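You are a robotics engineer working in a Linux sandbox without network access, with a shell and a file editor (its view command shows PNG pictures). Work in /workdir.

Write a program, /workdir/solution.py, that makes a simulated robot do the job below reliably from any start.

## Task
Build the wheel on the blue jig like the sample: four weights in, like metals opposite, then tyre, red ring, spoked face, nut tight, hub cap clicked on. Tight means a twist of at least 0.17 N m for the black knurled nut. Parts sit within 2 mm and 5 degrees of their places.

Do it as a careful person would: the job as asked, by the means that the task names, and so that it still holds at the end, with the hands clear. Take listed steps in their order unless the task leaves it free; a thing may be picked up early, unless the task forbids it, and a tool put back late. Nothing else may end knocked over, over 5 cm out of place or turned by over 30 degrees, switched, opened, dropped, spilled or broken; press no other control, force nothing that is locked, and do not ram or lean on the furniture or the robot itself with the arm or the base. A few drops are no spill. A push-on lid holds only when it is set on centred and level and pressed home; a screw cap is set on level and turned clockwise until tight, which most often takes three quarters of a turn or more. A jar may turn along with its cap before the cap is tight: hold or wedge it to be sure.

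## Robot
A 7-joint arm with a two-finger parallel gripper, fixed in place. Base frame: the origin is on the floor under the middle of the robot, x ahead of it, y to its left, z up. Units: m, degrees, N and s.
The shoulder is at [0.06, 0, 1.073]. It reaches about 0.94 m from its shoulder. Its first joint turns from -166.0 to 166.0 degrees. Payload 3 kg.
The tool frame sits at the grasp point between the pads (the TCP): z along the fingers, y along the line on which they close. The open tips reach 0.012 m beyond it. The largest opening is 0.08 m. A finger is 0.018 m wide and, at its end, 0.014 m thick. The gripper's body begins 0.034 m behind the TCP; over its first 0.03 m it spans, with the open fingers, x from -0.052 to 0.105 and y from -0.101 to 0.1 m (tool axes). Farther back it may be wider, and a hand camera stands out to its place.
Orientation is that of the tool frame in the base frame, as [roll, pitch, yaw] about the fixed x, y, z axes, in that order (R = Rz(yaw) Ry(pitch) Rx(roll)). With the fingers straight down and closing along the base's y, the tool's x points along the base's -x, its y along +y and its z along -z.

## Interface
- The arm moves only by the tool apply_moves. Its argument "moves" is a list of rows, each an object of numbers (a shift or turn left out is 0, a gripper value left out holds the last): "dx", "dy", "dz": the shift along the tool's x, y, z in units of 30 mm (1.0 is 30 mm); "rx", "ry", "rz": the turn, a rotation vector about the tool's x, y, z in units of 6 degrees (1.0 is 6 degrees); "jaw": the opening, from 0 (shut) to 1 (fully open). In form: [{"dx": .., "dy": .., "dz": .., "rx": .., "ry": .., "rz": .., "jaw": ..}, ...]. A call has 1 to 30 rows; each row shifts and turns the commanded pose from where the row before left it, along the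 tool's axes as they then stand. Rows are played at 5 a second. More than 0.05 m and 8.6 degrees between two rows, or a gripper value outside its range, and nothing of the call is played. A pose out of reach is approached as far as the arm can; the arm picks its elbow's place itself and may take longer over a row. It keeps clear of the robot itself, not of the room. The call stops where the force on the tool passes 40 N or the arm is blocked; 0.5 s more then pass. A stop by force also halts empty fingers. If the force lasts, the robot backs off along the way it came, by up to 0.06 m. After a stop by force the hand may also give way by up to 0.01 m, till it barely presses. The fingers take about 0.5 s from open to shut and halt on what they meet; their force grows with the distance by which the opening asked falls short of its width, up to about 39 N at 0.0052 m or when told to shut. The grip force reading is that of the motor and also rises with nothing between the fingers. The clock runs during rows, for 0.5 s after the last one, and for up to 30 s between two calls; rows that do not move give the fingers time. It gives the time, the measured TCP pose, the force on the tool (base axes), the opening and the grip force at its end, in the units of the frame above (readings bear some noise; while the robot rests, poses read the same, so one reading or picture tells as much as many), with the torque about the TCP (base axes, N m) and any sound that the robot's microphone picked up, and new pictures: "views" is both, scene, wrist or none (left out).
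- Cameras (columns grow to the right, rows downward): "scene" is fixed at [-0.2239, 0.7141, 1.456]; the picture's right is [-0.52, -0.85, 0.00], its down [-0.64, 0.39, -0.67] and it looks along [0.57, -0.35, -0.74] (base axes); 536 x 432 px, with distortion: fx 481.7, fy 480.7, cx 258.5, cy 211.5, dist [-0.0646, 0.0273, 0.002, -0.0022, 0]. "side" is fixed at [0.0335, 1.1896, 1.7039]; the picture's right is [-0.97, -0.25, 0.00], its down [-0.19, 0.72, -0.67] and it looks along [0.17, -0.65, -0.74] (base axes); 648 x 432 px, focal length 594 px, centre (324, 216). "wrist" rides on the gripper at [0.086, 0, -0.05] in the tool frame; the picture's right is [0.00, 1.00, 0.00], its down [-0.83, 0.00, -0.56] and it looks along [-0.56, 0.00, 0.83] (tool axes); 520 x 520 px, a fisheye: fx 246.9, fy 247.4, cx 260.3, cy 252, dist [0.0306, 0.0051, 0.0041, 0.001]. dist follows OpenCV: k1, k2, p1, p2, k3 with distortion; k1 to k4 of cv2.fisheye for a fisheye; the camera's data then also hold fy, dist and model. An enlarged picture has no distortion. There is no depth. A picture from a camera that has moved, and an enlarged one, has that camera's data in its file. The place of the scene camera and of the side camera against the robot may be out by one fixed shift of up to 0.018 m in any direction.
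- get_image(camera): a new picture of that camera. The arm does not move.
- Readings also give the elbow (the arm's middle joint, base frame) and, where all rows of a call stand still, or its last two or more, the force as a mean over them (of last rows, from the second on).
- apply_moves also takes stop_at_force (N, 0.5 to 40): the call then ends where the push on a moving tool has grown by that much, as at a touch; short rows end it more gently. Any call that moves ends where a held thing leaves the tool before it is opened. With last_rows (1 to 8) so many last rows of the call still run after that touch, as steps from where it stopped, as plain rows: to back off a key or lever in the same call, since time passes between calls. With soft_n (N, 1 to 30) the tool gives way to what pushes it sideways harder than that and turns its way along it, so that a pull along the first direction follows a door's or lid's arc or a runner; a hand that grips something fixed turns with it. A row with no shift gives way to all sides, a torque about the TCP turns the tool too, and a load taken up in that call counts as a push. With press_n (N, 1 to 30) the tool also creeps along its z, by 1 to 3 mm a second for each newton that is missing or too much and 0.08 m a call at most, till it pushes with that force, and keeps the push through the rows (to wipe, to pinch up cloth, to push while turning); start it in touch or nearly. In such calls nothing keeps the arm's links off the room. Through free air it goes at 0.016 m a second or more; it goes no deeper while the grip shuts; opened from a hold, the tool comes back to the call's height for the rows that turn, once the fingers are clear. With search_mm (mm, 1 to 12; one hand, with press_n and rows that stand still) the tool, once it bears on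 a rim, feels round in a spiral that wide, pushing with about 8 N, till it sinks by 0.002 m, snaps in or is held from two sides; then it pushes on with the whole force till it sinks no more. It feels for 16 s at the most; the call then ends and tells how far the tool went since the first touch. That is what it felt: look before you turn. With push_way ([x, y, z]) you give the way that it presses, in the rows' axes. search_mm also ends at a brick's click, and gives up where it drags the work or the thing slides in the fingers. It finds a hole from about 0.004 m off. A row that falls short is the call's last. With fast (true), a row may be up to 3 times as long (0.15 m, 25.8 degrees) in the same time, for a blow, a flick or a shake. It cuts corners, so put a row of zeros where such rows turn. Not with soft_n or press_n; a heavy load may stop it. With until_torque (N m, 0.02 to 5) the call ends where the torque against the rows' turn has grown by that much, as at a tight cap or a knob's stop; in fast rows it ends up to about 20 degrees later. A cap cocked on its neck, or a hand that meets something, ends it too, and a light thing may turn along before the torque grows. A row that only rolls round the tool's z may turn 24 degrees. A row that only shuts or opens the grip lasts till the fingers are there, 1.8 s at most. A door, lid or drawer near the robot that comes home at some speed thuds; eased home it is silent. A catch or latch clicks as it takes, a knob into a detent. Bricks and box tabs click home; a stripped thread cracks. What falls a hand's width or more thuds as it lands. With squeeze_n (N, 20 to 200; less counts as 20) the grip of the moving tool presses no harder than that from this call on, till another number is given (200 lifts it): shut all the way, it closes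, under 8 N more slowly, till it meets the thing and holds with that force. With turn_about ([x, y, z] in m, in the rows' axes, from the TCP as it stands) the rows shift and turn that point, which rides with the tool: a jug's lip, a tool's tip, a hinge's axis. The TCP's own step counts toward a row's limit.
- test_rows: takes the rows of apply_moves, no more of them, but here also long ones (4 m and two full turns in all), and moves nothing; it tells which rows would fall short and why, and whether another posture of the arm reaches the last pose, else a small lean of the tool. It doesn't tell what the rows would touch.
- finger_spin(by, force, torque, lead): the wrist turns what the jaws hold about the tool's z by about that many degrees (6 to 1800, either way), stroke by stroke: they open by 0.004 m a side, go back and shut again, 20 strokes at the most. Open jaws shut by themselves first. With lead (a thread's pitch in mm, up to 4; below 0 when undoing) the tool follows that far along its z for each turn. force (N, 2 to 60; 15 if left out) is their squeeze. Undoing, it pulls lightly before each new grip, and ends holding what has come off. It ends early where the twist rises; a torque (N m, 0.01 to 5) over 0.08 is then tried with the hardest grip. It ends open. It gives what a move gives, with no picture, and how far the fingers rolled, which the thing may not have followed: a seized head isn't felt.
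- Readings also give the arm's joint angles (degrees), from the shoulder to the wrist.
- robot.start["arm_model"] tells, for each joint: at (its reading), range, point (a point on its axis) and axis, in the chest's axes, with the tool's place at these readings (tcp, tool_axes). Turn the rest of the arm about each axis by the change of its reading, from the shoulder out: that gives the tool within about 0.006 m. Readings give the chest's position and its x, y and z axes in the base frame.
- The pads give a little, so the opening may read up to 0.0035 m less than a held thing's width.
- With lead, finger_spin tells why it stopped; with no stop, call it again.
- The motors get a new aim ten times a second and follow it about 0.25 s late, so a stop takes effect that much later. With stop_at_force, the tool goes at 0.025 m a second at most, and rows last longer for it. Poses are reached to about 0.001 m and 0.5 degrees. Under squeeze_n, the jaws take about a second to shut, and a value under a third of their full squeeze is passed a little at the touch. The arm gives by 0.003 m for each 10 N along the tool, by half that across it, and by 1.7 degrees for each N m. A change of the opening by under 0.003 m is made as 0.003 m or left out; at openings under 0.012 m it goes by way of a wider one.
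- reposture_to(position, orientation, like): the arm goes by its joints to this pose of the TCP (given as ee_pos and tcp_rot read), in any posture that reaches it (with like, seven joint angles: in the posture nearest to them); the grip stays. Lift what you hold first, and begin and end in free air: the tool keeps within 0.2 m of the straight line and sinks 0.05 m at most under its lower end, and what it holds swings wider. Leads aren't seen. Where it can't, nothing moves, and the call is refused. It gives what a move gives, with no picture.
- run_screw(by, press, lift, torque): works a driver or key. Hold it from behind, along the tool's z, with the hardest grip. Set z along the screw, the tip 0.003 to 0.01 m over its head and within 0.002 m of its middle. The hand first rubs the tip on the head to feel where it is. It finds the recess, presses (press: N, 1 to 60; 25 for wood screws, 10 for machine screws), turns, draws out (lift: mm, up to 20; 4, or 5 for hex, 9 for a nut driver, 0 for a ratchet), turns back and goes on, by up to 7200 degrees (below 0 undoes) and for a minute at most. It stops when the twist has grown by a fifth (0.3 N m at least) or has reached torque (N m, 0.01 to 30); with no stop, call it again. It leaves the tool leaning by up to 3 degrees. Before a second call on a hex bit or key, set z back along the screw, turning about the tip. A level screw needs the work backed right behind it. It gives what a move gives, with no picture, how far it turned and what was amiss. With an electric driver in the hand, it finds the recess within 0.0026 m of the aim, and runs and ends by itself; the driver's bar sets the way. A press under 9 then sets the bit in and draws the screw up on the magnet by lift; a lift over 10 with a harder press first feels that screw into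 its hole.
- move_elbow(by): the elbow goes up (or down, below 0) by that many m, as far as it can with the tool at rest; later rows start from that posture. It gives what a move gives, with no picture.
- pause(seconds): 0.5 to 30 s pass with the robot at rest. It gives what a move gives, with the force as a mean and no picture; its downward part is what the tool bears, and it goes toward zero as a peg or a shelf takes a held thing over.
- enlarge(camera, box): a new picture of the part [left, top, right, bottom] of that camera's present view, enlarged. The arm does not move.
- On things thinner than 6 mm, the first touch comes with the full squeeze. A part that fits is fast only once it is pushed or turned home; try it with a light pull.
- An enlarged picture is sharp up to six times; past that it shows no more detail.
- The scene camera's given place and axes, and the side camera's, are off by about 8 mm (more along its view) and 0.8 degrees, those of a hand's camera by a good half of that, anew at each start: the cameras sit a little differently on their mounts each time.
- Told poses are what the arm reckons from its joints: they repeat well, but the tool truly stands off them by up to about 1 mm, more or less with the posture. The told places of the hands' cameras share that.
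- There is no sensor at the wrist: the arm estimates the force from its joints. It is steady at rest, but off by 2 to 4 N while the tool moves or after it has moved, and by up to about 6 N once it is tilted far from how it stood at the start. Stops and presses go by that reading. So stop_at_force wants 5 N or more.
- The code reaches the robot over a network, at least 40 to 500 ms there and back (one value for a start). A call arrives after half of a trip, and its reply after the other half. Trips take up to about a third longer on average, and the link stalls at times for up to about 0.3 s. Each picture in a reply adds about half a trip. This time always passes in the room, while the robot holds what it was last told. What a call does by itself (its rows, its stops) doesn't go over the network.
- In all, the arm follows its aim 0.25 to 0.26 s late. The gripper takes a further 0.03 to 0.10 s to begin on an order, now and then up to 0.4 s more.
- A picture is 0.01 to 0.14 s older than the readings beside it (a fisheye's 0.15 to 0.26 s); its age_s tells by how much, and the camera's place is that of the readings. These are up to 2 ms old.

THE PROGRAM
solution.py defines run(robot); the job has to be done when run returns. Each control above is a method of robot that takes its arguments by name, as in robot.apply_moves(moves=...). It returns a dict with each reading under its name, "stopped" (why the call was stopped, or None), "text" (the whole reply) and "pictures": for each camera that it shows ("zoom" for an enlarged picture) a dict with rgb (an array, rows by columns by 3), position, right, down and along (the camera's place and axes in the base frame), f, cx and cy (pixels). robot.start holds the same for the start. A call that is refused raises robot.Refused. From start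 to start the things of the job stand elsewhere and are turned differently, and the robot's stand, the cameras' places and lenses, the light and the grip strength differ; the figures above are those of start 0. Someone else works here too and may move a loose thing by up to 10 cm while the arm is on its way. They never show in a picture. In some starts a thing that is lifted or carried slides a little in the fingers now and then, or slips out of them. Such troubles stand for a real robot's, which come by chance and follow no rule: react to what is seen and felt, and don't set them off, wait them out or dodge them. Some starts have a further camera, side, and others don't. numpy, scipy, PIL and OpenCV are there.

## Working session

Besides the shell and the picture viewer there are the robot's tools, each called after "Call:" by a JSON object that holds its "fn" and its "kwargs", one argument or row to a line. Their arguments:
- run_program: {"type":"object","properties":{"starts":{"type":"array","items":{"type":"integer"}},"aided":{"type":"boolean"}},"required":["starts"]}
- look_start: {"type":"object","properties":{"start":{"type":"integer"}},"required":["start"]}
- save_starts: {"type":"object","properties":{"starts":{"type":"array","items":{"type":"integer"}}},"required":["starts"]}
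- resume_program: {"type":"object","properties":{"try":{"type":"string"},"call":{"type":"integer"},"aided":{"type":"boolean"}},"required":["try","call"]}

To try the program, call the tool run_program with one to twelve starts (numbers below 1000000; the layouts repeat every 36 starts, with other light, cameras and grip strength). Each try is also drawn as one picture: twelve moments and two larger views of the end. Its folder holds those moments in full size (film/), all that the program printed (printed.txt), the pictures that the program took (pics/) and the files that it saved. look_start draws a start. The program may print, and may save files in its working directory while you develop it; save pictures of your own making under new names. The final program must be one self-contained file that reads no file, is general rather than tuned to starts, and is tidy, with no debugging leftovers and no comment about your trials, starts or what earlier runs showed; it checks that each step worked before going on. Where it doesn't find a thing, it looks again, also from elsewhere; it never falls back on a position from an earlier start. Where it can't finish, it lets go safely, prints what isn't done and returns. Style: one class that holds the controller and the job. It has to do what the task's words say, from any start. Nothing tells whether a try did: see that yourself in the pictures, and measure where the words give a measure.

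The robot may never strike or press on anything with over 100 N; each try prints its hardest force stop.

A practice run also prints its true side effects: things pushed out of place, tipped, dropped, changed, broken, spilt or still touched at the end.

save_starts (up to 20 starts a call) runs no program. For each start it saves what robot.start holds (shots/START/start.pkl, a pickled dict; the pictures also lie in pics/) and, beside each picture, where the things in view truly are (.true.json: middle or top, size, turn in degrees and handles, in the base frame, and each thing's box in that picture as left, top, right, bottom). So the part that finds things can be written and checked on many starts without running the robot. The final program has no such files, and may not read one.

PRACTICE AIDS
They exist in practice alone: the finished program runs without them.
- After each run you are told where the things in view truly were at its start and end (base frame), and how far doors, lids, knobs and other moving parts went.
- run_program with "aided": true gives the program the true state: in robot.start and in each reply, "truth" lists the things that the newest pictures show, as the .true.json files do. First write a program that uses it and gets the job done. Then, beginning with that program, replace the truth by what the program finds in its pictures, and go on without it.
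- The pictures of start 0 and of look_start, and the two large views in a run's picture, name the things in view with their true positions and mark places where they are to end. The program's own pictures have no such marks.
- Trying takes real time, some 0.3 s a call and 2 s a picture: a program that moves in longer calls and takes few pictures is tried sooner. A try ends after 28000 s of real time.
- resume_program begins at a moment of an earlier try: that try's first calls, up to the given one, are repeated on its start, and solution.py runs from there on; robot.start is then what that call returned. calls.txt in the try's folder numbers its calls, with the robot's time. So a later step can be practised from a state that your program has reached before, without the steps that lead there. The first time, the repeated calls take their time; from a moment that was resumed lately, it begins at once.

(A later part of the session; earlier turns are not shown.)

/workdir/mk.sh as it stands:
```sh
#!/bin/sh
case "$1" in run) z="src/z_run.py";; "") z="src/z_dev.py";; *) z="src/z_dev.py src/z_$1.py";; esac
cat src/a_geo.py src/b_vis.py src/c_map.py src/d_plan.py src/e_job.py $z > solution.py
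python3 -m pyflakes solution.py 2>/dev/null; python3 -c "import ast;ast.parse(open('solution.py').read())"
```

```bash
cd /workdir && sed -n 1,340p src/e_job.py
```

```text
class WheelBuilder:
    """Drives the robot through the job. A step that goes wrong raises RuntimeError."""

    def __init__(self, robot):
        self.robot, self.reading = robot, robot.start
        self.lens = robot.start["pictures"]["wrist"]
        self.camera_on_tool = compose(inverse(self.tool), Pose(*view_of(self.lens)[1:]))
        self.mount = np.zeros(6)
        self.wheel = self.bench = self.aim = self.last_seen = None
        self.stack = [(BARREL, HERE)]
        self.parts = [SimpleNamespace(key=key, kind=KINDS[key], seat=upright(np.r_[x, y, KINDS[key].seat] * MM),
                                      pose=None, seen_at=None, done=False) for key, x, y in ORDER]
        self.bumps, self.misses = [], []
        self.holding = self.grip = self.held_width = None

    # ------------------------------------------------------------ moving

    @property
    def tool(self):
        axes = Rotation.from_euler("xyz", self.reading["tcp_rot"], degrees=True).as_matrix()
        return Pose(np.array(self.reading["ee_pos"]), axes)

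    @property
    def held_pose(self):
        return compose(self.tool, inverse(self.grip))

    def rows_through(self, poses, pace):
        rows, last = [], self.tool
        for pose in poses:
            shift, twist = pose.at - last.at, turn_between(last.axes, pose.axes)
            count = max(1, int(np.ceil(max(np.linalg.norm(shift) / 0.046, np.linalg.norm(twist) / 8.2) / pace)))
            for i in range(count):
                step = np.r_[shift @ last.axes @ turn(twist * i / count) / 0.03, twist / 6] / count
                rows.append(dict(zip(("dx", "dy", "dz", "rx", "ry", "rz"), step.tolist())))
            last = pose
        return rows

    def play(self, poses, pace=1.0, rest=0, jaw=None, **options):
        """Moves the tool through some poses; tells whether the move ran to its end."""
        rows = self.rows_through(poses, pace) + [{} for _ in range(rest)]
        if jaw is not None:
            rows[0]["jaw"] = float(np.clip(jaw / 0.08, 0, 1))
        if pace > 1:
            options["fast"] = True
        for first in range(0, len(rows), 30):
            self.reading = self.robot.apply_moves(moves=rows[first:first + 30], **options)
            if self.holding and self.reading["grip_width"] < self.held_width - 4 * MM:
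                lost, self.holding = self.holding, None
                lost.seen_at = self.tool.at
                raise RuntimeError(f"the {lost.kind.name} slipped out of the fingers")
            if self.reading["stopped"]:
                return False
        return True

    def set_jaw(self, opening):
        self.play([], rest=1, jaw=opening)

    def rise(self, by):
        self.play([lifted(self.tool, by)])

    def feel_to(self, goal, force=7.0, rest=0):
        """Moves slowly to a pose and stops at a touch; tells how far over it the tool ended."""
        self.play([goal], rest=rest, stop_at_force=force)
        return self.tool.at[2] - goal.at[2]

    def built(self):
        """The (shape, pose) of the barrel and of what is on it so far."""
        return [(shape, compose(self.wheel, place)) for shape, place in self.stack] if self.wheel else []

    def posts(self, but=None, more=()):
        """All known things as upright cylinders: x, y, radius and top."""
        things = self.built() + list(more)
        things += [(part.kind.shape, part.pose) for part in self.parts if part.pose and part is not but]
        posts = [post for thing in things for post in posts_of(*thing)]
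        return np.array(posts + [(0, 0, 2, BENCH)])

    def room_at(self, places):
        """How far some places on the bench are from all things and from its edge."""
        posts = self.posts()[:-1]
        room = (np.linalg.norm(places[:, None, :2] - posts[:, :2], axis=-1) - posts[:, 2]).min(1)
        return np.minimum(room, map_values(self.bench, self.bench.elbow_room, places))

    def lift_needed(self, tool):
        """How far the tool has to rise for the hand and its load to pass over everything near."""
        points = np.r_[finger_points(self.reading["grip_width"])[::5], BODY]
        if self.holding:
            shape, place = self.holding.kind.shape, inverse(self.grip)
            rim = shape.radius * heading(np.arange(0, 360, 20))
            points = np.r_[points, place.at + np.r_[rim, rim + shape.height * UP] @ place.axes.T]
        points, posts = tool.at + points @ tool.axes.T, self.posts()
        near = np.linalg.norm(points[:, None, :2] - posts[:, :2], axis=-1) < posts[:, 2] + 25 * MM
        tops = (near * posts[:, 3]).max(1)
        if self.bench:
            tops = np.maximum(tops, BENCH + map_values(self.bench, self.bench.skyline, points))
        # Any loose part may have been moved under the way since it was seen.
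        return float((np.maximum(tops, BENCH + TYRE.height - 2 * MM) - points[:, 2]).max() + 10 * MM)

    def over(self, tool):
        """The pose from which the tool can feel its way down to a pose near the bench."""
        return backed(tool, max(self.lift_needed(tool), 45 * MM))

    def route(self, goal, pace, bulge):
        """Poses along an arc round the robot, bent aside by a share of its length, to above the goal."""
        ends = []
        for pose in (self.tool, goal):
            _, lean = yaw_and_lean(pose.axes)
            ends.append(np.array([bearing(pose.at), apart(pose.at, SHOULDER), pose.at[2], swing(pose), lean]))
        change = np.abs(ends[1] - ends[0])
        length = max(apart(self.tool.at, goal.at) / 0.04, (change[0] + np.hypot(*change[3:])) / 8)
        count, aside = int(length / pace) + 1, bulge * np.cross(UP, goal.at - self.tool.at)
        poses = [self.tool]
        for share in np.arange(1, count) / count:
            angle, radius, z, swung, lean = ends[0] + share * (ends[1] - ends[0])
            place = polar(angle, radius, max(z, 0.8)) + 4 * share * (1 - share) * aside
            poses.append(within_reach(Pose(place, hand_axes(angle + swung, lean))))
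        poses.append(goal)
        floors = np.array([pose.at[2] + self.lift_needed(pose) for pose in poses])
        floors = np.max([floors, np.r_[floors[1:], 0], np.r_[0, floors[:-1]]], 0)
        return [Pose(np.r_[pose.at[:2], max(pose.at[2], floor)], pose.axes) for pose, floor in zip(poses, floors)]

    def carrying_route(self, goal):
        """The route that keeps a held part over the bare bench the most."""
        choices = []
        for bulge in (0, -0.15, 0.15, -0.3, 0.3):
            poses = self.route(goal, 1.0, bulge)
            room = self.room_at(compose(stacked(poses), inverse(self.grip)).at) - self.holding.kind.shape.radius
            choices.append((ramp(room, 0.04, -0.01).sum() + 3 * abs(bulge), poses))
        return min(choices, key=lambda choice: choice[0])[1]

    def travel(self, goal, rest=2, **options):
        """Goes to a pose over the top of all things, and comes straight down on it."""
        pace, poses = (1.0, self.carrying_route(goal)) if self.holding else (2.0, self.route(goal, 2.0, 0))
        if poses[0].at[2] > self.tool.at[2] + 3 * MM:
            self.play(poses[:1])
        lower = poses[-1].at[2] > goal.at[2] + 3 * MM
        arrived = self.play(poses[1:], pace, **({} if lower else dict(options, rest=rest)))
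        if arrived and lower:
            arrived = self.play([goal], rest=rest, **options)
        if not arrived or np.linalg.norm(self.tool.at - goal.at) > 10 * MM:
            raise RuntimeError("the arm didn't get where it was sent")

    # ------------------------------------------------------------ looking

    def zoom(self, place, radius):
        """An enlarged wrist picture of all within a radius of a place."""
        camera = nudged(compose(self.tool, self.camera_on_tool), self.mount)
        half = np.clip(self.lens["f"] * radius / np.linalg.norm(place - camera.at), 35, 150)
        centre = np.clip(project(View(self.lens, *camera), place), half, len(self.lens["rgb"]) - 1 - half)
        box = [int(v) for v in np.r_[centre - half, centre + half]]
        return view_of(self.robot.enlarge(camera="wrist", box=box)["pictures"]["zoom"], self.mount)

    def screen(self, things=()):
        """A test for points that lie in the fingers or in some (shape, pose) things."""
        tool, opening = self.tool, self.reading["grip_width"]
        return lambda points: np.any([is_finger(tool, opening, points)]
                                     + [is_inside(*thing, points) for thing in things], 0)

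    def hover_over(self, place, aside=0.04, away=0.1, swung=360, lean=None, **options):
        """Brings a place into the wrist camera's view, `away` beyond the fingers."""
        if lean is None:
            lean = np.clip(150 * (apart(place, SHOULDER) - 0.6), 0, 35)
        axes = hand_axes(bearing(place) + swung, lean)
        goal = within_reach(Pose(place - axes @ np.array([aside, 0, away]), axes))
        self.travel(within_reach(Pose(goal.at + max(self.lift_needed(goal), 0) * UP, axes)), **options)

    def sweep(self, bearings):
        """Wide wrist pictures of the bench from high up, along some bearings from the robot."""
        pictures, radii = [], [0.47, 0.63, 0.79]
        for angle in bearings:
            for radius in radii:
                self.travel(Pose(polar(angle, radius, 0.99), hand_axes(angle, 15)), jaw=0.08, views="wrist")
                pictures.append(self.reading["pictures"]["wrist"])
            radii.reverse()
        return pictures

    def views(self, pictures):
        return [view_of(picture, self.mount) for picture in pictures]

    def find_wheel(self):
        """Finds the barrel on its jig and measures the camera's mount on it; returns the pictures taken."""
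        place, clear = bluest_spot(self.views(self.robot.start["pictures"].values()))
        ahead = bearing(place if clear > 0.03 else self.tool.at)
        pictures = []
        for offsets in ((30, 15, 0, -15, -30), (-45, -60, -75), (45, 60, 75)):
            pictures += self.sweep([ahead + offset for offset in offsets if abs(ahead + offset) < 150])
            place, clear = bluest_spot(self.views(pictures))
            if clear > 0.3 and self.calibrate(np.r_[place[:2], FOOT]):
                return pictures
        raise RuntimeError("the barrel on the blue jig wasn't found")

    def calibrate(self, foot):
        self.wheel, spins, reach, sightings = upright(foot), range(0, 90, 10), 30, []
        for swung, lean, aside, away in ((360, 35, 0, 0.085), (360, 10, 0, 0.075), (270, 0, 0, 0.075),
                                         (180, 0, 0, 0.075), (180, 0, -0.06, 0.16)):
            self.hover_over(foot + 34 * MM * UP, aside, away, swung, lean, rest=3)
            view = self.zoom(foot + 34 * MM * UP, 0.05)
            guesses = [upright(foot + z * MM * UP, spin) for spin in spins for z in (0, -6, 6)]
            pose, quality = fit_pose(view, self.stack, guesses, (20, 20, 10, 2, 2, 10), reach, self.screen())
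            if quality > 0.5:
                sightings.append((view, pose))
                foot, spins, reach = np.r_[pose.at[:2], FOOT], [azimuth(pose.axes[:, 0])], 15
        if len(sightings) < 4:
            return False
        self.mount, wheel, _ = fit_mount(sightings)
        self.wheel = upright(wheel.at, (azimuth(wheel.axes[:, 0]) + 60) % 90 - 60)
        return True

    def sight(self, part, place, reach):
        """The pose of a loose part near a place on the bench, and how well it fits the picture."""
        shape = part.kind.shape
        view = self.zoom(place + shape.height / 2 * UP, max(shape.radius, 13 * MM) + (reach + 6) * MM)
        pose, quality = fit_loose(view, part.key, place, reach, self.screen())
        return settled(view, shape, pose), quality

    def claim(self, part, spots):
        """Takes a close look at the likeliest spots, and gives the part the pose that fits best."""
        shape, near = part.kind.shape, self.wheel.at if part.seen_at is None else part.seen_at
        taken = [(middle(other.kind.shape, other.pose), other.kind.shape.radius + 4 * MM)
                 for other in self.parts if other.pose] + [(self.wheel.at, 0.03)]

        def is_free(place):
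            return all(apart(place, at) > radius for at, radius in taken)

        spots = sorted(spots, key=lambda spot: apart(spot[1], near) - spot[0])
        best, found = SEEN_WELL, None
        for place in [place for score, place in spots if score > 0.2 and is_free(place)][:4]:
            self.hover_over(place + shape.height * UP)
            pose, quality = self.sight(part, place, 14)
            quality -= 0.1 * sum(apart(miss, middle(shape, pose)) < 0.012 for miss in self.misses)
            if quality > best and is_free(middle(shape, pose)):
                best, found = quality, pose
            if best > (0.6 if shape is WEIGHT else 0.44):
                break
        if found:
            part.pose, part.seen_at = found, found.at

    def claim_all(self, pictures):
        """Looks for all missing parts in some wide pictures; tells whether none is missing now."""
        missing = [part for part in self.parts if not part.pose]
        spots = candidates(self.views(pictures), {part.key for part in missing})
        for part in sorted(missing, key=lambda part: -part.kind.shape.radius):
            self.claim(part, spots[part.key])
        return all(part.pose for part in missing)

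    def search(self, near=None):
        """Looks for the missing parts: round a place first, then over more and more of the bench."""
        pictures = []
        if near is not None:
            for aside in (-6, 6):
                self.hover_over(polar(bearing(near) + aside, apart(near, SHOULDER), BENCH), 0.05, 0.17,
                                jaw=0.08, views="wrist")
                pictures.append(self.reading["pictures"]["wrist"])
            if self.claim_all(pictures):
                return
        for offsets in ((-22, -7, 8, 23, 38), (53, 68, -37, -52)):
            pictures += self.sweep([bearing(self.wheel.at) + offset for offset in offsets])
            if self.claim_all(pictures):
                return

    def look_twice(self, aim, place, radius):
        """Wide views of a point from the side and from above, and close looks at a place near it."""
        views, looks = [], []
        for swung, lean, aside in ((270, 0, -0.02), (360, 30, 0.01)):
            self.hover_over(aim, aside, 0.08, swung, lean, jaw=0.08, views="wrist")
            views.append(view_of(self.reading["pictures"]["wrist"], self.mount))
            looks.append((self.zoom(place, radius), self.screen(self.built())))
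        return views, looks

    def pose_on_wheel(self, part):
        """Where a part is on the wheel, if it is there: over its seat, or where the wheel's look has changed."""
        shape, seat = part.kind.shape, compose(self.wheel, part.seat)
        views, looks = self.look_twice(self.aim, seat.at + shape.height * UP, max(shape.radius, 0.025) + 0.008)
        pose = fit_twice(looks, shape, [lifted(seat, z * MM) for z in (0, 4, 9, 14)], 4)
        if pose and pose.at[2] > seat.at[2] - 3 * MM:
            return pose, views
        spot, clear = changed_spot(self.last_seen, views, self.wheel.at, max(shape.radius, 0.01))
        if clear < 0.15:
            return None, views
        _, looks = self.look_twice(self.aim, spot, max(shape.radius, 0.013) + 0.02)
        return fit_twice(looks, shape, [centred(shape, spot, axes) for axes in every_way(shape)], 12), views

    def find(self, part):
        """Makes sure of a part's pose; returns the views of the wheel, if it was looked for there."""
        views = None
        if not part.pose and part.seen_at is not None and apart(part.seen_at, self.wheel.at) < 0.1:
            part.pose, views = self.pose_on_wheel(part)
        if not part.pose:
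            self.search(part.seen_at)
        if not part.pose:
            part.seen_at = self.wheel.at
            raise RuntimeError(f"the {part.kind.name} wasn't found")
        return views

    def survey(self):
        pictures = self.find_wheel()
        if not self.claim_all(pictures):
            self.search()
        known = [(middle(part.kind.shape, part.pose), part.kind.shape.radius + 12 * MM)
                 for part in self.parts if part.pose]
        self.bench = bench_map(self.views(pictures), known + [(self.wheel.at, 0.06)])
        self.aim = self.wheel.at + 55 * MM * UP
        self.last_seen, _ = self.look_twice(self.aim, self.aim, 0.03)

    # ------------------------------------------------------------ planning

    def costs(self, tools, fingers, posts):
        """How awkward each tool pose is: endless if out of reach, over BLOCKED if the hand would touch something."""
        costs, reached = np.full(len(tools.at), np.inf), can_reach(tools)
        if not reached.any():
            return costs
        tools = pick(tools, reached)
        tips, body = (tools.at[:, None] + points @ tools.axes.transpose(0, 2, 1) for points in (fingers, BODY))
        gap = np.minimum(clearance(tips, posts[:-1]), clearance(body, posts) - 2 * MM)
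        lack = np.max([0.4 * MM - gap, BENCH + 0.5 * MM - tips[..., 2].min(1), MM - spare_reach(tools) / 2.5], 0)
        tips = tips[:, ::3]
        room = np.where(tips[..., 2] < BENCH + 16 * MM, map_values(self.bench, self.bench.room, tips), 1).min(1)
        tips_sunk, body_sunk, rims_sunk = (
            (BENCH + map_values(self.bench, layer, points) - points[..., 2]).max(1) for layer, points in
            ((self.bench.heights, tips), (self.bench.heights, body), (self.bench.rims, body)))
        bumped = sum((apart(tools.at, bump.at) < 0.02) & (tools.at[:, 2] < bump.at[2] + MM)
                     & ((tools.axes * bump.axes).sum((1, 2)) > 2.99) for bump in self.bumps)
        costs[reached] = (8 * ramp(gap, 6 * MM, 0) ** 2 + 8 * ramp(room, 16 * MM, 0) ** 2 + 15 * bumped
                          + 12 * ramp(tips_sunk, -3 * MM, 3 * MM) + 4 * ramp(body_sunk, -3 * MM, 20 * MM)
                          + 20 * ramp(rims_sunk, 0, 12 * MM) + 200 * tools.axes[:, 2, 1] ** 2
                          + 4 * ramp(spare_reach(tools), 15 * MM, 0) ** 2 + ((swing(tools) - 300) / 250) ** 2
                          + BLOCKED * (lack > 0) * (1 + lack / MM))
        return costs

    def best_pose(self, poses, grip, fingers, posts, like=None):
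        """Of a part's possible poses, the one where a grip suits the arm best, and its cost.

        A part that isn't upright costs extra, and so does a hand that is turned away from the axes `like`.
        """
        tools, quarters = compose(poses, grip), tilt(poses) / 90
        costs = self.costs(tools, fingers, posts) + 28 * quarters.round() + 70 * np.abs(quarters - quarters.round())
        if like is not None:
            costs += 20 * np.linalg.norm(tools.axes - like, axis=(1, 2))
        return pick(poses, costs.argmin()), costs.min()
```

```bash
cd /workdir && sed -n 340,665p src/e_job.py
```

```text
        return pick(poses, costs.argmin()), costs.min()

    def plan(self, part, goals, more=()):
        """The best grip that takes a part from where it is to one of some goal poses, or None."""
        shape, pose, postures = part.kind.shape, part.pose, [HERE]
        grips = standing_grips(part.kind, is_small(shape)) if tilt(pose) < 45 else fallen_grips(part.kind)
        if is_small(shape) and tilt(pose) < 1:
            postures += [nudged(HERE, (0, 0, 2.5, rolled, 0, 0)) for rolled in (-7, 7)]
        elif shape is WEIGHT:
            postures.append(resting(WEIGHT, 180))
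        starts = compose(pose, all_round(np.zeros(3), 6, postures))
        posts, best = self.posts(part, more), SimpleNamespace(cost=BLOCKED)
        for grip in sorted(grips, key=lambda grip: grip.cost):
            if grip.cost < best.cost:
                start, taking = self.best_pose(starts, grip.pose, finger_points(grip.width * MM, 9 * MM), posts)
                if grip.cost + taking < best.cost:
                    goal, leaving = self.best_pose(goals, grip.pose, finger_points(grip.width * MM, 4 * MM), posts)
                    if grip.cost + taking + leaving < best.cost:
                        best = SimpleNamespace(cost=grip.cost + taking + leaving, grip=grip, start=start, goal=goal)
        return best if best.cost < BLOCKED else None

    def bench_goals(self, shape, near):
        """The poses in which a part may be let go at a few roomy places, in easy reach and clear of the wheel."""
        grid = self.bench.grid[::4, ::4].reshape(-1, 3)
        merit = (np.minimum(self.room_at(grid), 0.09) - 0.1 * apart(grid, near) - 0.1 * apart(grid, self.wheel.at)
                 - (apart(grid, self.wheel.at) < 0.17) - (np.abs(apart(grid, SHOULDER) - 0.63) > 0.14))
        spots = []
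        while len(spots) < 4:
            spots.append(grid[merit.argmax()])
            merit[apart(grid, spots[-1]) < 0.06] -= 1
        tippings = (0, -8, 8, 82, 90, 98, 180) if is_small(shape) else (0,)
        return all_round(spots, 15, [resting(shape, tipped) for tipped in tippings])

    def on_wheel(self, part, height):
        """The place on the wheel for a part's underside, `height` mm over the barrel's foot."""
        return compose(self.wheel, upright(np.r_[part.seat.at[:2], height * MM])).at

    def wheel_goals(self, part):
        """The poses in which a part may be let go on the wheel; at arm's length a weight may go in tipped."""
        postures = [HERE]
        if part.kind.shape is WEIGHT and apart(self.wheel.at, SHOULDER) > 0.83:
            postures += [nudged(HERE, (0, 0, 2.5, *7 * heading(way))) for way in range(0, 360, 45)]
        return all_round(self.on_wheel(part, part.kind.release), 3, postures)

    # ------------------------------------------------------------ handling

    def approach(self, part, goals):
        """Brings the open hand over a part for a grip that suits one of some goals; returns that plan, or None."""
        shape = part.kind.shape
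        for _ in range(4):
            plan = self.plan(part, goals)
            if not plan:
                return None
            self.travel(self.over(compose(plan.start, plan.grip.pose)), jaw=(plan.grip.width + 9) * MM)
            place = resting_place(shape, part.pose)
            if tilt(part.pose) > 1 or place[2] > BENCH + 7 * MM:
                return plan
            part.pose, quality = self.sight(part, place, 8)
            if quality < SEEN_WELL:
                break
            shift = resting_place(shape, part.pose) - place
            if np.linalg.norm(shift) < 4 * MM and tilt(part.pose) < 1:
                plan.start = Pose(plan.start.at + shift, plan.start.axes)
                return plan
        part.pose = None
        raise RuntimeError(f"the {part.kind.name} is no longer where it was")

    def take(self, part, goals):
        """Picks a part up with a grip that suits one of some goals; tells whether there is such a grip."""
        plan = self.approach(part, goals)
        if not plan:
            return False
        grip, grasp = plan.grip, compose(plan.start, plan.grip.pose)
        if self.feel_to(grasp) > 1.5 * MM and self.feel_to(grasp, 10) > max(grip.held - 3, 2) * MM:
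            self.bumps.append(self.tool)
            part.pose, part.seen_at = None, grasp.at
            raise RuntimeError(f"the hand met something beside the {part.kind.name}")
        self.set_jaw(0)
        part.pose, part.seen_at, self.held_width = None, grasp.at, self.reading["grip_width"]
        if not -3.5 < self.held_width / MM - grip.width < 1.5:
            self.misses.append(middle(part.kind.shape, plan.start))
            self.set_jaw((grip.width + 9) * MM)
            raise RuntimeError(f"the fingers didn't close on the {part.kind.name}")
        # Shutting has centred the part between the fingers.
        in_hand = compose(inverse(self.tool), plan.start)
        in_hand.at[1] = inverse(grip.pose).at[1]
        self.holding, self.grip = part, inverse(in_hand)
        return True

    def check_grip(self):
        """Measures how the held part sits in the fingers, where it may slide and swivel; tells whether it was seen."""
        kind, pose, best = self.holding.kind, self.held_pose, (None, 0.0)
        view = self.zoom(middle(kind.shape, pose), max(kind.shape.radius, 13 * MM) + 13 * MM)
        hinge = Pose(pose.at + pose.axes[:, 2] * (kind.tip + kind.top) / 2 * MM, self.tool.axes)
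        for swivels in (range(-12, 13, 6), range(-70, 71, 10)):
            guesses = [lifted(compose(nudged(hinge, (0, 0, 0, 0, swivel, 0)), compose(inverse(hinge), pose)), slid * MM)
                       for slid in (0, -4, -8) for swivel in sorted(swivels, key=abs)]
            found = fit_pose(view, [(kind.shape, HERE)], guesses, (3, 0.7, 2, 1.5, 5, 0), 7, self.screen(self.built()))
            if found[1] > best[1] + 0.05:
                best = found
            if best[1] > 0.5:
                break
        if best[1] > 0.33:
            self.grip = compose(inverse(best[0]), self.tool)
        return best[1] > 0.25

    def check_wheel(self):
        """Measures the wheel's place anew, past the held part: the barrel has some play on the jig."""
        view = self.zoom(self.wheel.at + 40 * MM * UP, 0.042)
        held = [(self.holding.kind.shape, self.held_pose)]
        guesses = [nudged(self.wheel, (0, 0, 0, 0, 0, spin)) for spin in (0, -5, 5)]
        pose, quality = fit_pose(view, self.stack, guesses, (1, 1, 0.4, 0.1, 0.1, 4), 3, self.screen(held))
        if quality > 0.45:
            self.wheel = upright(pose.at, azimuth(pose.axes[:, 0]))

    def let_go(self, by=4):
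        self.holding = None
        self.set_jaw(self.reading["grip_width"] + by * MM)

    def put_down(self, goals):
        """Sets the held part on the bench in one of some poses."""
        part = self.holding
        for _ in range(2):
            goal, _ = self.best_pose(goals, self.grip, finger_points(self.held_width, 9 * MM), self.posts())
            self.travel(self.over(compose(goal, self.grip)))
            self.check_grip()
        self.feel_to(lifted(compose(goal, self.grip), -1 * MM), force=5)
        self.let_go(8)
        part.seen_at = resting_place(part.kind.shape, goal)
        part.pose = upright(part.seen_at) if tilt(goal) < 45 else None
        self.rise(40 * MM)

    def set_aside(self, part):
        """Moves a part to a roomy place, turning it as far toward upright as the arm can."""
        goals = self.bench_goals(part.kind.shape, part.pose.at)
        if not self.take(part, goals):
            raise RuntimeError(f"the hand can't get at the {part.kind.name}")
        self.put_down(goals)

    def make_room(self, part):
        """Moves a part away in good time if the growing wheel would keep the hand from it."""
        self.find(part)
        earlier = [(other.kind.shape, compose(self.wheel, other.seat))
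                   for other in takewhile(lambda other: other is not part, self.parts)]
        if apart(part.pose.at, self.wheel.at) < 0.16 and not self.plan(part, self.wheel_goals(part), earlier):
            self.set_aside(part)

    def fetch(self, part):
        """Picks a part up so that it can be put on the wheel, moving it elsewhere first if need be."""
        for _ in range(6):
            self.find(part)
            if tilt(part.pose) < 45 and self.take(part, self.wheel_goals(part)):
                return
            self.set_aside(part)
        raise RuntimeError(f"no grip takes the {part.kind.name} to the wheel")

    # ------------------------------------------------------------ building

    def line_up(self, part):
        """Brings the held part just over its place; returns the tool's pose for letting it go."""
        kind, tool = part.kind, None
        over = (max(kind.entry, 66 * (kind.shape is TYRE)) + 12 - kind.release) * MM
        fingers = finger_points(self.held_width, 5 * MM)
        for _ in range(5):
            goal, cost = self.best_pose(self.wheel_goals(part), self.grip, fingers, self.posts(), tool and tool.axes)
            if cost > 2.6 * BLOCKED:
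                break
            before, tool = tool, compose(goal, self.grip)
            if before and np.linalg.norm(turn_between(before.axes, tool.axes)) < 4 and apart(before.at, tool.at) < 4 * MM:
                return tool
            self.travel(lifted(tool, over))
            if not self.check_grip():
                break
            self.check_wheel()
        raise RuntimeError(f"the {kind.name} sits badly in the fingers")

    def is_in(self, part):
        """Whether the held part has gone far enough into its place to be let go."""
        self.check_grip()
        miss = (self.held_pose.at - self.on_wheel(part, part.kind.release)) / MM
        return miss[2] < 2.5 + 2.5 * (part.kind.shape is WEIGHT) and np.hypot(*miss[:2]) < 4 and tilt(self.held_pose) < 10

    def insert(self, part):
        """Lowers the held part into its place, feeling for the way in where it catches."""
        kind = part.kind
        for _ in range(3):
            tool = self.line_up(part)
            self.play([lifted(tool, (kind.entry + 7 - kind.release) * MM)])
            self.feel_to(lifted(tool, (kind.entry + 2 - kind.release) * MM))
            caught = self.feel_to(tool) > 1.5 * MM
            if self.is_in(part):
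                return
            if caught:
                self.play([], rest=10, press_n=8, search_mm=3, push_way=(-UP @ self.tool.axes).tolist())
                if self.is_in(part):
                    return
        raise RuntimeError(f"the {kind.name} didn't go into its place")

    def press(self, part, opening, force):
        """Presses a part home with both finger tips, `opening` mm apart."""
        place, choices = self.on_wheel(part, part.kind.seat + 4) + part.kind.shape.height * UP, []
        for lean in (0, 10, 17, 24, 30, 36):
            grip = Pose(-lowest_edge(lean), hand_axes(0, lean))
            pose, cost = self.best_pose(all_round(place), grip, finger_points(opening * MM), self.posts(part))
            choices.append((cost + (lean / 12) ** 2, compose(pose, grip)))
        tool = min(choices, key=lambda choice: choice[0])[1]
        self.travel(lifted(tool, 22 * MM), rest=0, jaw=opening * MM)
        self.feel_to(lifted(tool, -(5 + 0.4 * force) * MM), force)
        self.rise(30 * MM)

    def longest_stroke(self, nut):
        """Tool poses for the longest clockwise stroke round the seated nut that the arm can make."""
        seats, strokes = all_round(self.on_wheel(nut, nut.kind.seat), STROKE_STEP), []
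        for grip in standing_grips(nut.kind, shallow=False):
            tools = compose(seats, grip.pose)
            free = self.costs(tools, finger_points(NUT_OPENING), self.posts(nut)) < BLOCKED
            for is_free, run in groupby(np.argsort(-swing(tools)), key=free.item):
                stroke = [pick(tools, index) for index in run][:36]
                if is_free and len(stroke) > 5:
                    strokes.append((np.log(len(stroke)) - grip.cost / 12, stroke))
        if not strokes:
            raise RuntimeError("the hand can't turn the nut")
        return max(strokes, key=lambda entry: entry[0])[1]

    def twist(self, poses, pace):
        """Grips the nut, turns it through some poses and lets go; tells the twist that it took at the end."""
        if not self.play([self.tool, *poses], pace, jaw=0):
            raise RuntimeError("the hand was stopped while it turned the nut")
        if self.reading["grip_width"] < 20 * MM:
            raise RuntimeError("the nut isn't between the fingers")
        gripping = self.reading["torque"][2]
        self.set_jaw(NUT_OPENING)
        return gripping - self.reading["torque"][2]

    def screw_down(self, nut):
        """Turns the nut down the stud, stroke by stroke; tells whether it was felt to be tight."""
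        stroke, proud = self.longest_stroke(nut), self.miss(nut)[2]
        drops = THREAD_PITCH * STROKE_STEP / 360 * np.arange(len(stroke))
        # A hand that points straight down only rolls, and may do so fast.
        stride = 3 if abs(yaw_and_lean(stroke[0].axes)[1]) < 1 else 1
        self.travel(lifted(stroke[0], max(proud, 0) * MM), jaw=NUT_OPENING)
        nut.pose = None
        while proud > -3.5 * THREAD_PITCH:
            poses = [lifted(tool, max(proud - drop, 0) * MM) for tool, drop in zip(stroke, drops)]
            # The knurl makes the twist come and go, so it is felt at several angles.
            twists = [self.twist([pose], 1) for pose in poses[1:5]] if proud < -0.4 * THREAD_PITCH else []
            self.twist(poses[:len(twists):-stride][::-1], stride)
            proud -= drops[-1]
            if twists and max(twists) >= TIGHT and np.mean(twists) >= TIGHT / 2:
                return True
            self.play([lifted(tool, max(proud, 0) * MM) for tool in stroke[:-1:stride][::-1]], stride)
        return False

    def miss(self, part):
        """How far a part is from its seat, in mm."""
        return (part.pose.at - compose(self.wheel, part.seat).at) / MM

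    def is_seated(self, part):
        return np.abs(self.miss(part)).max() < 1.8 and tilt(part.pose) < (8 if is_small(part.kind.shape) else 4)

    def is_started(self, part):
        """Whether a part sits over its seat so that pressing or turning will bring it home."""
        return (part.key in ("tyre", "nut", "cap") and np.hypot(*self.miss(part)[:2]) < 3
                and tilt(part.pose) < (15 if is_small(part.kind.shape) else 5))

    def fit_part(self, part):
        """Puts a part on the wheel, or goes on with one that is there already, and checks how it sits."""
        kind = part.kind
        self.find(part)
        if not self.is_seated(part) and not self.is_started(part):
            self.fetch(part)
            self.insert(part)
            if part.key == "cap":
                self.feel_to(lifted(self.tool, -14 * MM), 25)
            self.let_go()
            part.pose = upright(self.on_wheel(part, kind.release))
            self.rise(30 * MM)
        elif part.key == "tyre":
            self.press(part, 62, 20)
        elif part.key == "cap":
            self.press(part, 0, 28)
        part.seen_at = self.wheel.at
        holds = part.key != "nut" or self.screw_down(part)
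        part.pose = None
        views = self.find(part)
        if not self.is_seated(part):
            raise RuntimeError(f"the {kind.name} doesn't sit in its place")
        self.stack.append((kind.shape, part.seat))
        part.pose, part.done, self.last_seen = compose(self.wheel, part.seat), holds, views
        if not holds:
            print(f"The nut is down, but its twist wasn't felt to reach {TIGHT} N m.")

    def free_hand(self):
        """Leaves the hand empty and over all things."""
        if self.holding:
            self.put_down(self.bench_goals(self.holding.kind.shape, self.tool.at))
        elif self.reading["grip_force"] > 5:
            self.let_go()
        self.rise(max(self.lift_needed(self.tool), 5 * MM))

    def persist(self, step, *what, tries=6):
        """Tries a step until it works."""
        for left in reversed(range(tries)):
            try:
                self.free_hand()
                return step(*what)
            except (RuntimeError, self.robot.Refused) as trouble:
                if not left:
                    raise
                print(f"Trying again: {trouble}")

    def build(self):
        try:
            self.persist(self.survey, tries=3)
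            for part in self.parts:
                self.persist(self.make_room, part)
            for part in self.parts:
                self.persist(self.fit_part, part)
        except (RuntimeError, self.robot.Refused) as trouble:
            print(f"Giving up: {trouble}")
        try:
            self.persist(self.rise, 50 * MM)
        except (RuntimeError, self.robot.Refused) as trouble:
            print(f"The hand may not be clear: {trouble}")
        left = [part.kind.name for part in self.parts if not part.done]
        print("Not done: " + ", ".join(left) if left else "The wheel is built.")
```

```bash
cd /workdir && cat src/z_dev.py src/z_drop.py src/z_run.py lg.sh ed.py; ls runs | tail -12
```

```text
import functools, pickle, traceback, time
np.set_printoptions(precision=1, suppress=True, linewidth=200)
LOG = open('log.txt', 'w'); FITS = []; CUR = []
def log(*a):
    print(*a, file=LOG, flush=True)
_fit = fit_pose
def fit_pose(view, group, guesses, spread, reach, is_screen):
    pose, q = _fit(view, group, guesses, spread, reach, is_screen)
    b = CUR[0]; n = len(FITS); FITS.append(0)
    p, w = visible_edges(view, group, pose, is_screen)
    im = view.picture['rgb'][..., ::-1].copy()
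    if len(p):
        px, nn = edge_pixels(view, pose, p, w); o, s = snap(slopes(view.picture['rgb'], 1.0), px, nn, 1.5)
        for u, oo, ss in zip(px, o, s):
            cv2.circle(im, tuple(np.int32(u * 16)), 16, (0, 255, 0) if ss > 0.4 and abs(oo) < 1.2 else (255, 0, 255), -1, cv2.LINE_AA, 4)
    cv2.imwrite(f'f{n:03d}.jpg', im, [cv2.IMWRITE_JPEG_QUALITY, 85])
    d = compose(inverse(guesses[0]), pose)
    log(f'      fit {n} q={q:.2f} n={len(p)} d', d.at / MM, turn_between(np.eye(3), d.axes))
    pic = dict(view.picture, rgb=cv2.imencode('.png', view.picture['rgb'])[1])
    pickle.dump(dict(pic=pic, cam=tuple(view[1:]), group=[(s.height, tuple(p)) for s, p in group], guesses=[tuple(g) for g in guesses], spread=spread, reach=reach,
                     tool=tuple(b.tool), opening=b.reading['grip_width'], pose=tuple(pose), q=q), open(f'f{n:03d}.pkl', 'wb'))
    return pose, q
def brief(x):
    if isinstance(x, SimpleNamespace) and hasattr(x, 'key'): return x.key
    if isinstance(x, SimpleNamespace) and hasattr(x, 'grip'):
        a = compose(x.start, x.grip.pose); g = compose(x.goal, x.grip.pose)
        return f'cost {x.cost:.0f} w {x.grip.width:.0f} held {x.grip.held:.1f} lean {yaw_and_lean(a.axes)[1]:.0f}>{yaw_and_lean(g.axes)[1]:.0f} roll {np.degrees(a.axes[2,1]):.0f} sw {swing(a):.0f}>{swing(g):.0f} tilt {tilt(x.start):.0f}>{tilt(x.goal):.0f}'
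    if isinstance(x, Pose): return f'{x.at / MM} t{tilt(x):.0f}' if x.at.ndim == 1 else ""
    if isinstance(x, tuple): return ' '.join(brief(v) for v in x)
    if isinstance(x, (float, np.floating)): return f'{x:.4g}'
    if isinstance(x, (list, np.ndarray)): return ''
    return str(x)[:40]
def wrap(name, pre):
    f = getattr(WheelBuilder, name)
    @functools.wraps(f)
    def g(self, *a, **k):
        if pre: log(f"{self.reading['clock']:.0f}s c{self.robot.n} > {name}", brief(a))
        r = f(self, *a, **k)
        if not pre or r is not None: log(f'   {name}', '' if pre else brief(a), '->', brief(r))
        return r
    setattr(WheelBuilder, name, g)
for n in 'fit_part set_aside put_down screw_down search press'.split():
    if hasattr(WheelBuilder, n): wrap(n, True)
for n in 'plan sight'.split(): wrap(n, False)
TW = []
_tw = WheelBuilder.twist
def tw(self, *a): r = _tw(self, *a); TW.append(round(r * 100)); return r
WheelBuilder.twist = tw
_sd = WheelBuilder.screw_down
def sd(self, *a):
    try: return _sd(self, *a)
    finally: log('twists', *TW[-15:], 'n', len(TW))
WheelBuilder.screw_down = sd
NAMES = dict(brass='brass wheel', steel='steel wheel', tyre='crawler tyre', ring='bead ring', face='spoked', nut='knurled', cap='hub cap')
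def truth(self, part, near):
    ts = [t for t in self.robot.truth.values() if NAMES[part.key] in t['name']]
    if not ts: return ''
    t = min(ts, key=lambda t: np.linalg.norm(np.array(t['centre']) - near))
    return f"TRUE {(np.array(t['centre']) - self.wheel.at) / MM} t{t['tilt']} err {(near - np.array(t['centre'])) / MM}"
_cs = changed_spot
def changed_spot(b, a, foot, size):
    r = _cs(b, a, foot, size); log('   changed', (r[0] - foot) / MM, round(r[1], 2))
    pickle.dump(([tuple(v) for v in b], [tuple(v) for v in a], foot, size), open(f'ch{len(FITS):03d}.pkl', 'wb')); return r
_fd = WheelBuilder.find
def fd(self, part):
    if part.pose: return _fd(self, part)
    try: return _fd(self, part)
    finally:
        if part.pose:
            m = middle(part.kind.shape, part.pose)
            log('FOUND', part.key, self.miss(part), f't{tilt(part.pose):.1f}', f'f{len(FITS) - 1}', truth(self, part, m))
        else: log('LOST', part.key, truth(self, part, self.wheel.at))
WheelBuilder.find = fd
_in = WheelBuilder.is_in
def ii(self, part):
    r = _in(self, part); m = (self.held_pose.at - self.on_wheel(part, part.kind.release)) / MM
    if not r or np.abs(m).max() > 1.5: log('   is_in', r, m, round(tilt(self.held_pose), 1))
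    return r
WheelBuilder.is_in = ii
_ls = WheelBuilder.longest_stroke
def ls(self, nut):
    s = _ls(self, nut); log('stroke', len(s), 'lean', round(yaw_and_lean(s[0].axes)[1]), 'swings', round(swing(s[0])), round(swing(s[-1]))); return s
WheelBuilder.longest_stroke = ls
_sv = WheelBuilder.survey
def sv(self):
    _sv(self); log('wheel', self.wheel.at / MM, round(apart(self.wheel.at, SHOULDER), 3), round(azimuth(self.wheel.axes[:, 0])))
    pickle.dump(dict(bench=vars(self.bench), wheel=tuple(self.wheel), parts=[p.pose and tuple(p.pose) for p in self.parts]), open('survey.pkl', 'wb'))
WheelBuilder.survey = sv
_cg = WheelBuilder.check_grip
def cg(self):
    g = self.grip; r = _cg(self); d = compose(g, inverse(self.grip))
    if np.linalg.norm(d.at) > 1.8 * MM or tilt(d) > 3 or not r: log('   GRIP moved', r, d.at / MM, round(tilt(d), 1), f'f{len(FITS) - 1}')
    return r
WheelBuilder.check_grip = cg
class Spy:
    def __init__(s, r): s.r = r; s.n = 0; s.truth = {}; s.start = r.start; s.Refused = r.Refused
    def __getattr__(s, name):
        def call(**k):
            s.n += 1; r = INJECT(s, name, k) or getattr(s.r, name)(**k)
            if r.get('truth') and r.get('pictures'):
                seen = {t['name'] for t in r['truth']}
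                s.truth = {**{a: t for a, t in s.truth.items() if t['name'] not in seen}, **{(t['name'], i): t for i, t in enumerate(r['truth'])}}
            if name != 'enlarge':
                heard = [l for l in r['text'].split('\n') if l.startswith(('heard', 'search', 'felt'))]
                opts = {a: b for a, b in k.items() if a in ('press_n', 'until_torque') or a == 'stop_at_force' and b > 7}
                if r['stopped'] or heard or opts or VERBOSE or max(np.abs(r['ft_force'])) > 8:
                    log(f"      c{s.n} {opts} at", np.array(r['ee_pos']) / MM, 'F', r['ft_force'], 'T', r['torque'], 'w', r['grip_width'], r['grip_force'], (r['stopped'] or '')[:110], heard or '', r['tcp_rot'] if VERBOSE or 'until_torque' in opts else '', r.get('heard', ''))
            return r
        return call
VERBOSE = False
INJECT = lambda *a: None
_print = print
def print(*a, **k):
    _print(*a, **k)
    if 'file' not in k: log('PRINT', *a)
def run(robot):
    b = WheelBuilder(Spy(robot)); CUR.append(b)
    try: b.build()
    except Exception: traceback.print_exc(file=LOG); print(traceback.format_exc()[-400:])
    log('mount', b.mount, 'wheel', b.wheel and b.wheel.at / MM, 'cpu', time.process_time()); LOG.flush()


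RNG = []; DONE = set(); P_WHEEL = 0.65
def rng():
    if not RNG: RNG.append(np.random.default_rng(int(CUR[0].lens['rgb'].sum())))
    return RNG[0]
PLAN = {}
def mode(part):
    if id(part) not in PLAN: PLAN[id(part)] = 'wheel' if rng().random() < P_WHEEL else 'carry'
    return PLAN[id(part)]
def INJECT(s, name, k):
    b = CUR[0] if CUR else None
    if not b or name != 'apply_moves' or not b.holding or id(b.holding) in DONE or mode(b.holding) != 'carry' or len(k['moves']) < 6 or 'stop_at_force' in k: return None
    rows = [dict(r) for r in k['moves']]; n = int(rng().integers(0, len(rows) - 3)); DONE.add(id(b.holding))
    rows[n]['jaw'] = (b.held_width + 0.005) / 0.08
    r = s.r.apply_moves(moves=rows[:n + 3]); s.n += 1
    log('DROP carry', b.holding.key, (np.array(r['ee_pos']) - b.wheel.at) / MM)
    return s.r.apply_moves(moves=[{'jaw': 0}])
_lu = WheelBuilder.line_up
def lu(self, part):
    tool = _lu(self, part)
    if id(part) not in DONE and mode(part) == 'wheel':
        DONE.add(id(part)); off = rng().uniform(0, 1) ** 2 * 28 * MM * heading(rng().uniform(0, 360))
        goal = within_reach(Pose(self.tool.at + off, self.tool.axes))
        if np.linalg.norm(off) > 4 * MM: goal = lifted(goal, max(self.lift_needed(goal), 0)); self.play([lifted(self.tool, goal.at[2] - self.tool.at[2])])
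        self.play([goal]); log('DROP wheel', part.key, off / MM, (self.held_pose.at - self.wheel.at) / MM)
        self.set_jaw(self.held_width + 0.005); self.rise(0.02); self.set_jaw(0)
    return tool
WheelBuilder.line_up = lu


def run(robot):
    WheelBuilder(robot).build()
#!/bin/sh
# condensed log
grep -v '^      fit' runs/$1/log.txt | sed 's/stopped in row \([0-9]*\): the force on the tool changed.*/touch/; s/  */ /g; s/\[ /[/g; s/ \]/]/g' | cut -c1-${2:-170}
class F:
    def __init__(s,p): s.p='src/'+p+'.py'; s.s=open(s.p).read()
    def sub(s,old,new):
        assert s.s.count(old)==1,(s.s.count(old),old[:70]); s.s=s.s.replace(old,new); open(s.p,'w').write(s.s)
    def between(s,a,b,new):
        i=s.s.index(a); j=s.s.index(b,i); s.s=s.s[:i]+new+s.s[j:]; open(s.p,'w').write(s.s)
A,B,C,D,E,Z=(F(n) for n in 'a_geo b_vis c_map d_plan e_job z_dev'.split())
022_start107
022_start108
022_start109
022_start110
022_start63
023_start111
023_start112
023_start69
024_start113
024_start115
024_start72
025_start115
```

```bash
cd /workdir && sh mk.sh run && ls t*.py | tail -40 | tr '\n' ' '; cat t26.py | head -40; cat t30.py; cat src/z_flip.py; cat src/x_exp.py; grep -n "test_rows" -r src/*.py tmp/*.py 2>/dev/null | head
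```

```text
t1.py t10.py t11.py t12.py t13.py t14.py t15.py t16.py t2.py t20.py t21.py t22.py t23.py t24.py t25.py t26.py t27.py t28.py t29.py t3.py t30.py t4.py t5.py t6.py t7.py t8.py t9.py exec(open('t21.py').read().split("if __name__")[0])
from mont import mont
def load(run):
    d=pickle.load(open(f'runs/{run}/survey.pkl','rb')); b=mock(0.7,0); b.bench=SimpleNamespace(**d['bench']); b.bench.skyline=cv2.dilate(np.minimum(b.bench.heights,0.08),np.ones((11,11))); b.bench.rims=np.minimum(b.bench.skyline,0.046); b.wheel=Pose(*d['wheel'])
    for p,q in zip(b.parts,d['parts']): p.pose=q and Pose(*q)
    return b
def picture(b,half=0.3):
    h=b.bench.heights; im=np.zeros(h.shape+(3,),np.uint8)+60
    cols={16:(0,200,0),24:(0,200,200),34:(0,140,255),46:(0,0,255),60:(200,0,200),80:(255,0,0),110:(255,200,0),160:(255,255,255)}
    for k,c in cols.items(): im[np.abs(h/MM-k)<0.5]=c
    im[(b.bench.elbow_room==0)&(h==0)]=20
    im=cv2.resize(im,None,fx=3,fy=3,interpolation=cv2.INTER_NEAREST); o=b.bench.grid[0,0,:2]
    for x,y,r,t in b.posts()[:-1]: cv2.circle(im,tuple(np.int32((np.array([x,y])-o)/MM)),int(r/MM),(255,255,255),1)
    cv2.circle(im,tuple(np.int32((SHOULDER[:2]-o)/MM)),890,(150,150,150),1)
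    c=np.int32((b.wheel.at[:2]-o)/MM); im=cv2.copyMakeBorder(im,600,600,600,600,0)
    return im[c[1]+600-250:c[1]+600+300,c[0]+600-450:c[0]+600+250][::-1].copy()
if __name__=='__main__':
    mont([picture(load(r)) for r in sys.argv[1:]],'tmp/m2.png',2,640)
exec(open('t26.py').read().rsplit('\nif __name__')[0])
for f in sys.argv[1:]:
    b,a,foot,size=pickle.load(open(f,'rb')); b=[View(*v) for v in b]; a=[View(*v) for v in a]
    s,c=changed_spot(b,a,foot,size); print(f,np.round((s-foot)/MM),round(c,2))


_sg = standing_grips
def run(robot):
    global standing_grips
    b = WheelBuilder(Spy(robot)); CUR.append(b)
    try:
        b.survey()
        for part in b.parts[7:]:
            shape = part.kind.shape
            b.set_aside(part)
            for tips in ((0,), (82, 90), (172, 180, 188), (90, 98), (0, -8, 8)):
                if tips != (0,):
                    standing_grips = lambda kind, shallow: fallen_grips(kind)
                    g = b.bench_goals(shape, part.pose.at); spots = g.at[::7 * 24]
                    goals = all_round([np.r_[p[:2], BENCH] for p in spots], 15, [resting(shape, t) for t in tips])
                    if not b.take(part, goals): log('no plan'); break
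                    goal, _ = b.best_pose(goals, b.grip, finger_points(b.held_width, 9 * MM), b.posts())
                    b.put_down(goals); standing_grips = _sg
                    part.pose = levelled(shape, goal, part.seen_at)
                aim = middle(shape, part.pose)
                b.hover_over(aim); s, q = b.sight(part, resting_place(shape, part.pose), 14)
                views, looks = b.look_twice(aim, aim, 0.033)
                pose = fit_twice(looks, shape, [centred(shape, aim, axes) for axes in every_way(shape)], 12)
                log('STATE', part.key, tips, truth(b, part, aim), 'fit', pose and (round(tilt(pose)), (middle(shape, pose) - aim) / MM), f'f{len(FITS) - 1}')
                pickle.dump(dict(key=part.key, tip=tips[0], pose=tuple(part.pose), views=[tuple(v) for v, _ in looks]), open(f'state{len(FITS):03d}.pkl', 'wb'))
    except Exception: traceback.print_exc(file=LOG); print(traceback.format_exc()[-400:])
import numpy as np
OUT = open('log.txt', 'w')
def run(robot):
    def show(tag, r):
        t = r.get('truth', [])
        t = t['things'] if isinstance(t, dict) else t
        g = {x['name'].split()[-1]: x for x in t if x['name'] in ('black knurled nut', 'spoked wheel face', 'grey rim barrel')}
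        print(tag, r['tcp_rot'][2], 'Tz', r['torque'][2], 'w', r['grip_width'], {k: v.get('yaw') for k, v in g.items()}, r.get('heard', ''), file=OUT, flush=True)
        return g
    r = robot.apply_moves(moves=[{'jaw': 0}], views='wrist'); g = show('shut', r)
    r = robot.apply_moves(moves=[{'rz': 2}] * 4 + [{}] * 2, views='wrist'); show('', r)
    for i in range(20):
        r = robot.apply_moves(moves=[{'rz': 0.5}] * 2 + [{}] * 1, views='wrist'); show(i, r)
    r = robot.apply_moves(moves=[{'jaw': 0.4}], views='wrist'); show('open', r)
    r = robot.apply_moves(moves=[{'rz': -4}] * 4, views='wrist'); show('back', r)
    for tq in (0.2, 0.3, 0.5):
        r = robot.finger_spin(by=90, force=40, torque=tq, lead=1.25); print(r['text'][-700:], file=OUT)
        r = robot.get_image(camera='wrist'); r = robot.apply_moves(moves=[{}], views='wrist'); show('spin %s' % tq, r)
```

```bash
cd /workdir && cat t21.py | head -40; ls runs/024_start113/*.pkl | wc -l; ls runs/024_start113/state*; ls runs/025_start115/ | head -20; grep -n STATE runs/02[45]*/log.txt | cut -c1-220
```

```text
import pickle,json,sys,time
def log(*a): pass
exec(''.join(open(f'src/{n}.py').read() for n in 'a_geo b_vis c_map d_plan e_job'.split()))
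def mock(r,rel,ang=70):
    b=WheelBuilder(SimpleNamespace(start=pickle.load(open(f'shots/0/start.pkl','rb'))))
    b.wheel=upright(polar(ang,r,FOOT),ang+rel)
    xs=np.arange(-1,1,MAP_CELL); grid=np.stack(np.meshgrid(xs,xs,[BENCH]),-1)[:,:,0]; z=np.zeros(grid.shape[:2],np.float32)
    b.bench=SimpleNamespace(grid=grid,heights=z,room=z+1,elbow_room=z+1,skyline=z,rims=z)
    return b
if __name__=='__main__':
  for r in (0.84,0.868):
   for rel in (0,15,30,45,-30,-15):
    b=mock(r,rel); print(r,rel)
    for tip,rl in ((16,16),(19,16),(19,21)):
        b.stack=b.stack[:1]; out=[]
        for part in b.parts[:4]:
            part.kind=part.kind._replace(tip=tip,release=rl); part.pose=upright(polar(60,0.62,BENCH)); p=b.plan(part,b.wheel_goals(part)); part.pose=None
            if p: g=compose(p.goal,p.grip); out.append(f'{p.cost:3.0f} lean {yaw_and_lean(g.axes)[1]:2.0f} x {p.grip.at[0]/MM:4.1f} sw {swing(g.at,yaw_and_lean(g.axes)[0]):3.0f}')
            else: out.append('NONE'.ljust(26))
            b.stack.append((WEIGHT,part.seat))
        print('  ',tip,rl,' | '.join(out))
62
runs/024_start113/state020.pkl
runs/024_start113/state026.pkl
runs/024_start113/state031.pkl
runs/024_start113/state037.pkl
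runs/024_start113/state042.pkl
runs/024_start113/state048.pkl
runs/024_start113/state054.pkl
calls.txt
film
film.png
printed.txt
solution.py
runs/024_start113/log.txt:36:STATE nut (0,) TRUE [-373.7   -9.4   -9. ] t0 err [-0.  -0.3 -0.2] fit (1, array([ 0.3, -0.1,  0.3])) f19
runs/024_start113/log.txt:48:STATE nut (82, 90) TRUE [-504.7 -103.4   -3. ] t90 err [-1.  -2.3 -1. ] fit (89, array([2.1, 1.1, 0.6])) f25
runs/024_start113/log.txt:58:STATE nut (172, 180, 188) TRUE [-590.7  -45.4   35. ] t172 err [  1.   -0.3 -44.3] fit (179, array([-0.6, -0.7, -0.4])) f30
runs/024_start113/log.txt:70:STATE nut (90, 98) TRUE [-517.7 -116.4   -3. ] t90 err [-0.  -1.3 -1. ] fit (89, array([0.6, 0.5, 1.8])) f36
runs/024_start113/log.txt:80:STATE nut (0, -8, 8) TRUE [-374.7   -9.4   -9. ] t0 err [ 1.  -0.3 -0.2] fit (1, array([-0.2, -0.4,  0.1])) f41
runs/024_start113/log.txt:92:STATE cap (0,) TRUE [  33.3 -177.4  -11. ] t0 err [ 1.  -0.3  0.5] fit (0, array([-0.3,  0.1, -0.4])) f47
runs/024_start113/log.txt:104:STATE cap (82, 90) TRUE [ -47.7 -168.4   -6. ] t90 err [-2.   2.7  0. ] fit (90, array([ 1.8, -3.5,  0.1])) f53
runs/024_start115/log.txt:43:STATE nut (0,) TRUE [-434.2  -42.5   -8.9] t0 err [-1.3 -0.2 -0.2] fit (0, array([ 1.2, -0.2, -0.1])) f23
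runs/024_start72/log.txt:37:STATE nut (0,) TRUE [ 182.4 -128.    -9.1] t0 err [-0.3  1.9 -0.2] fit (1, array([ 0.5, -0.6,  0.1])) f19
```

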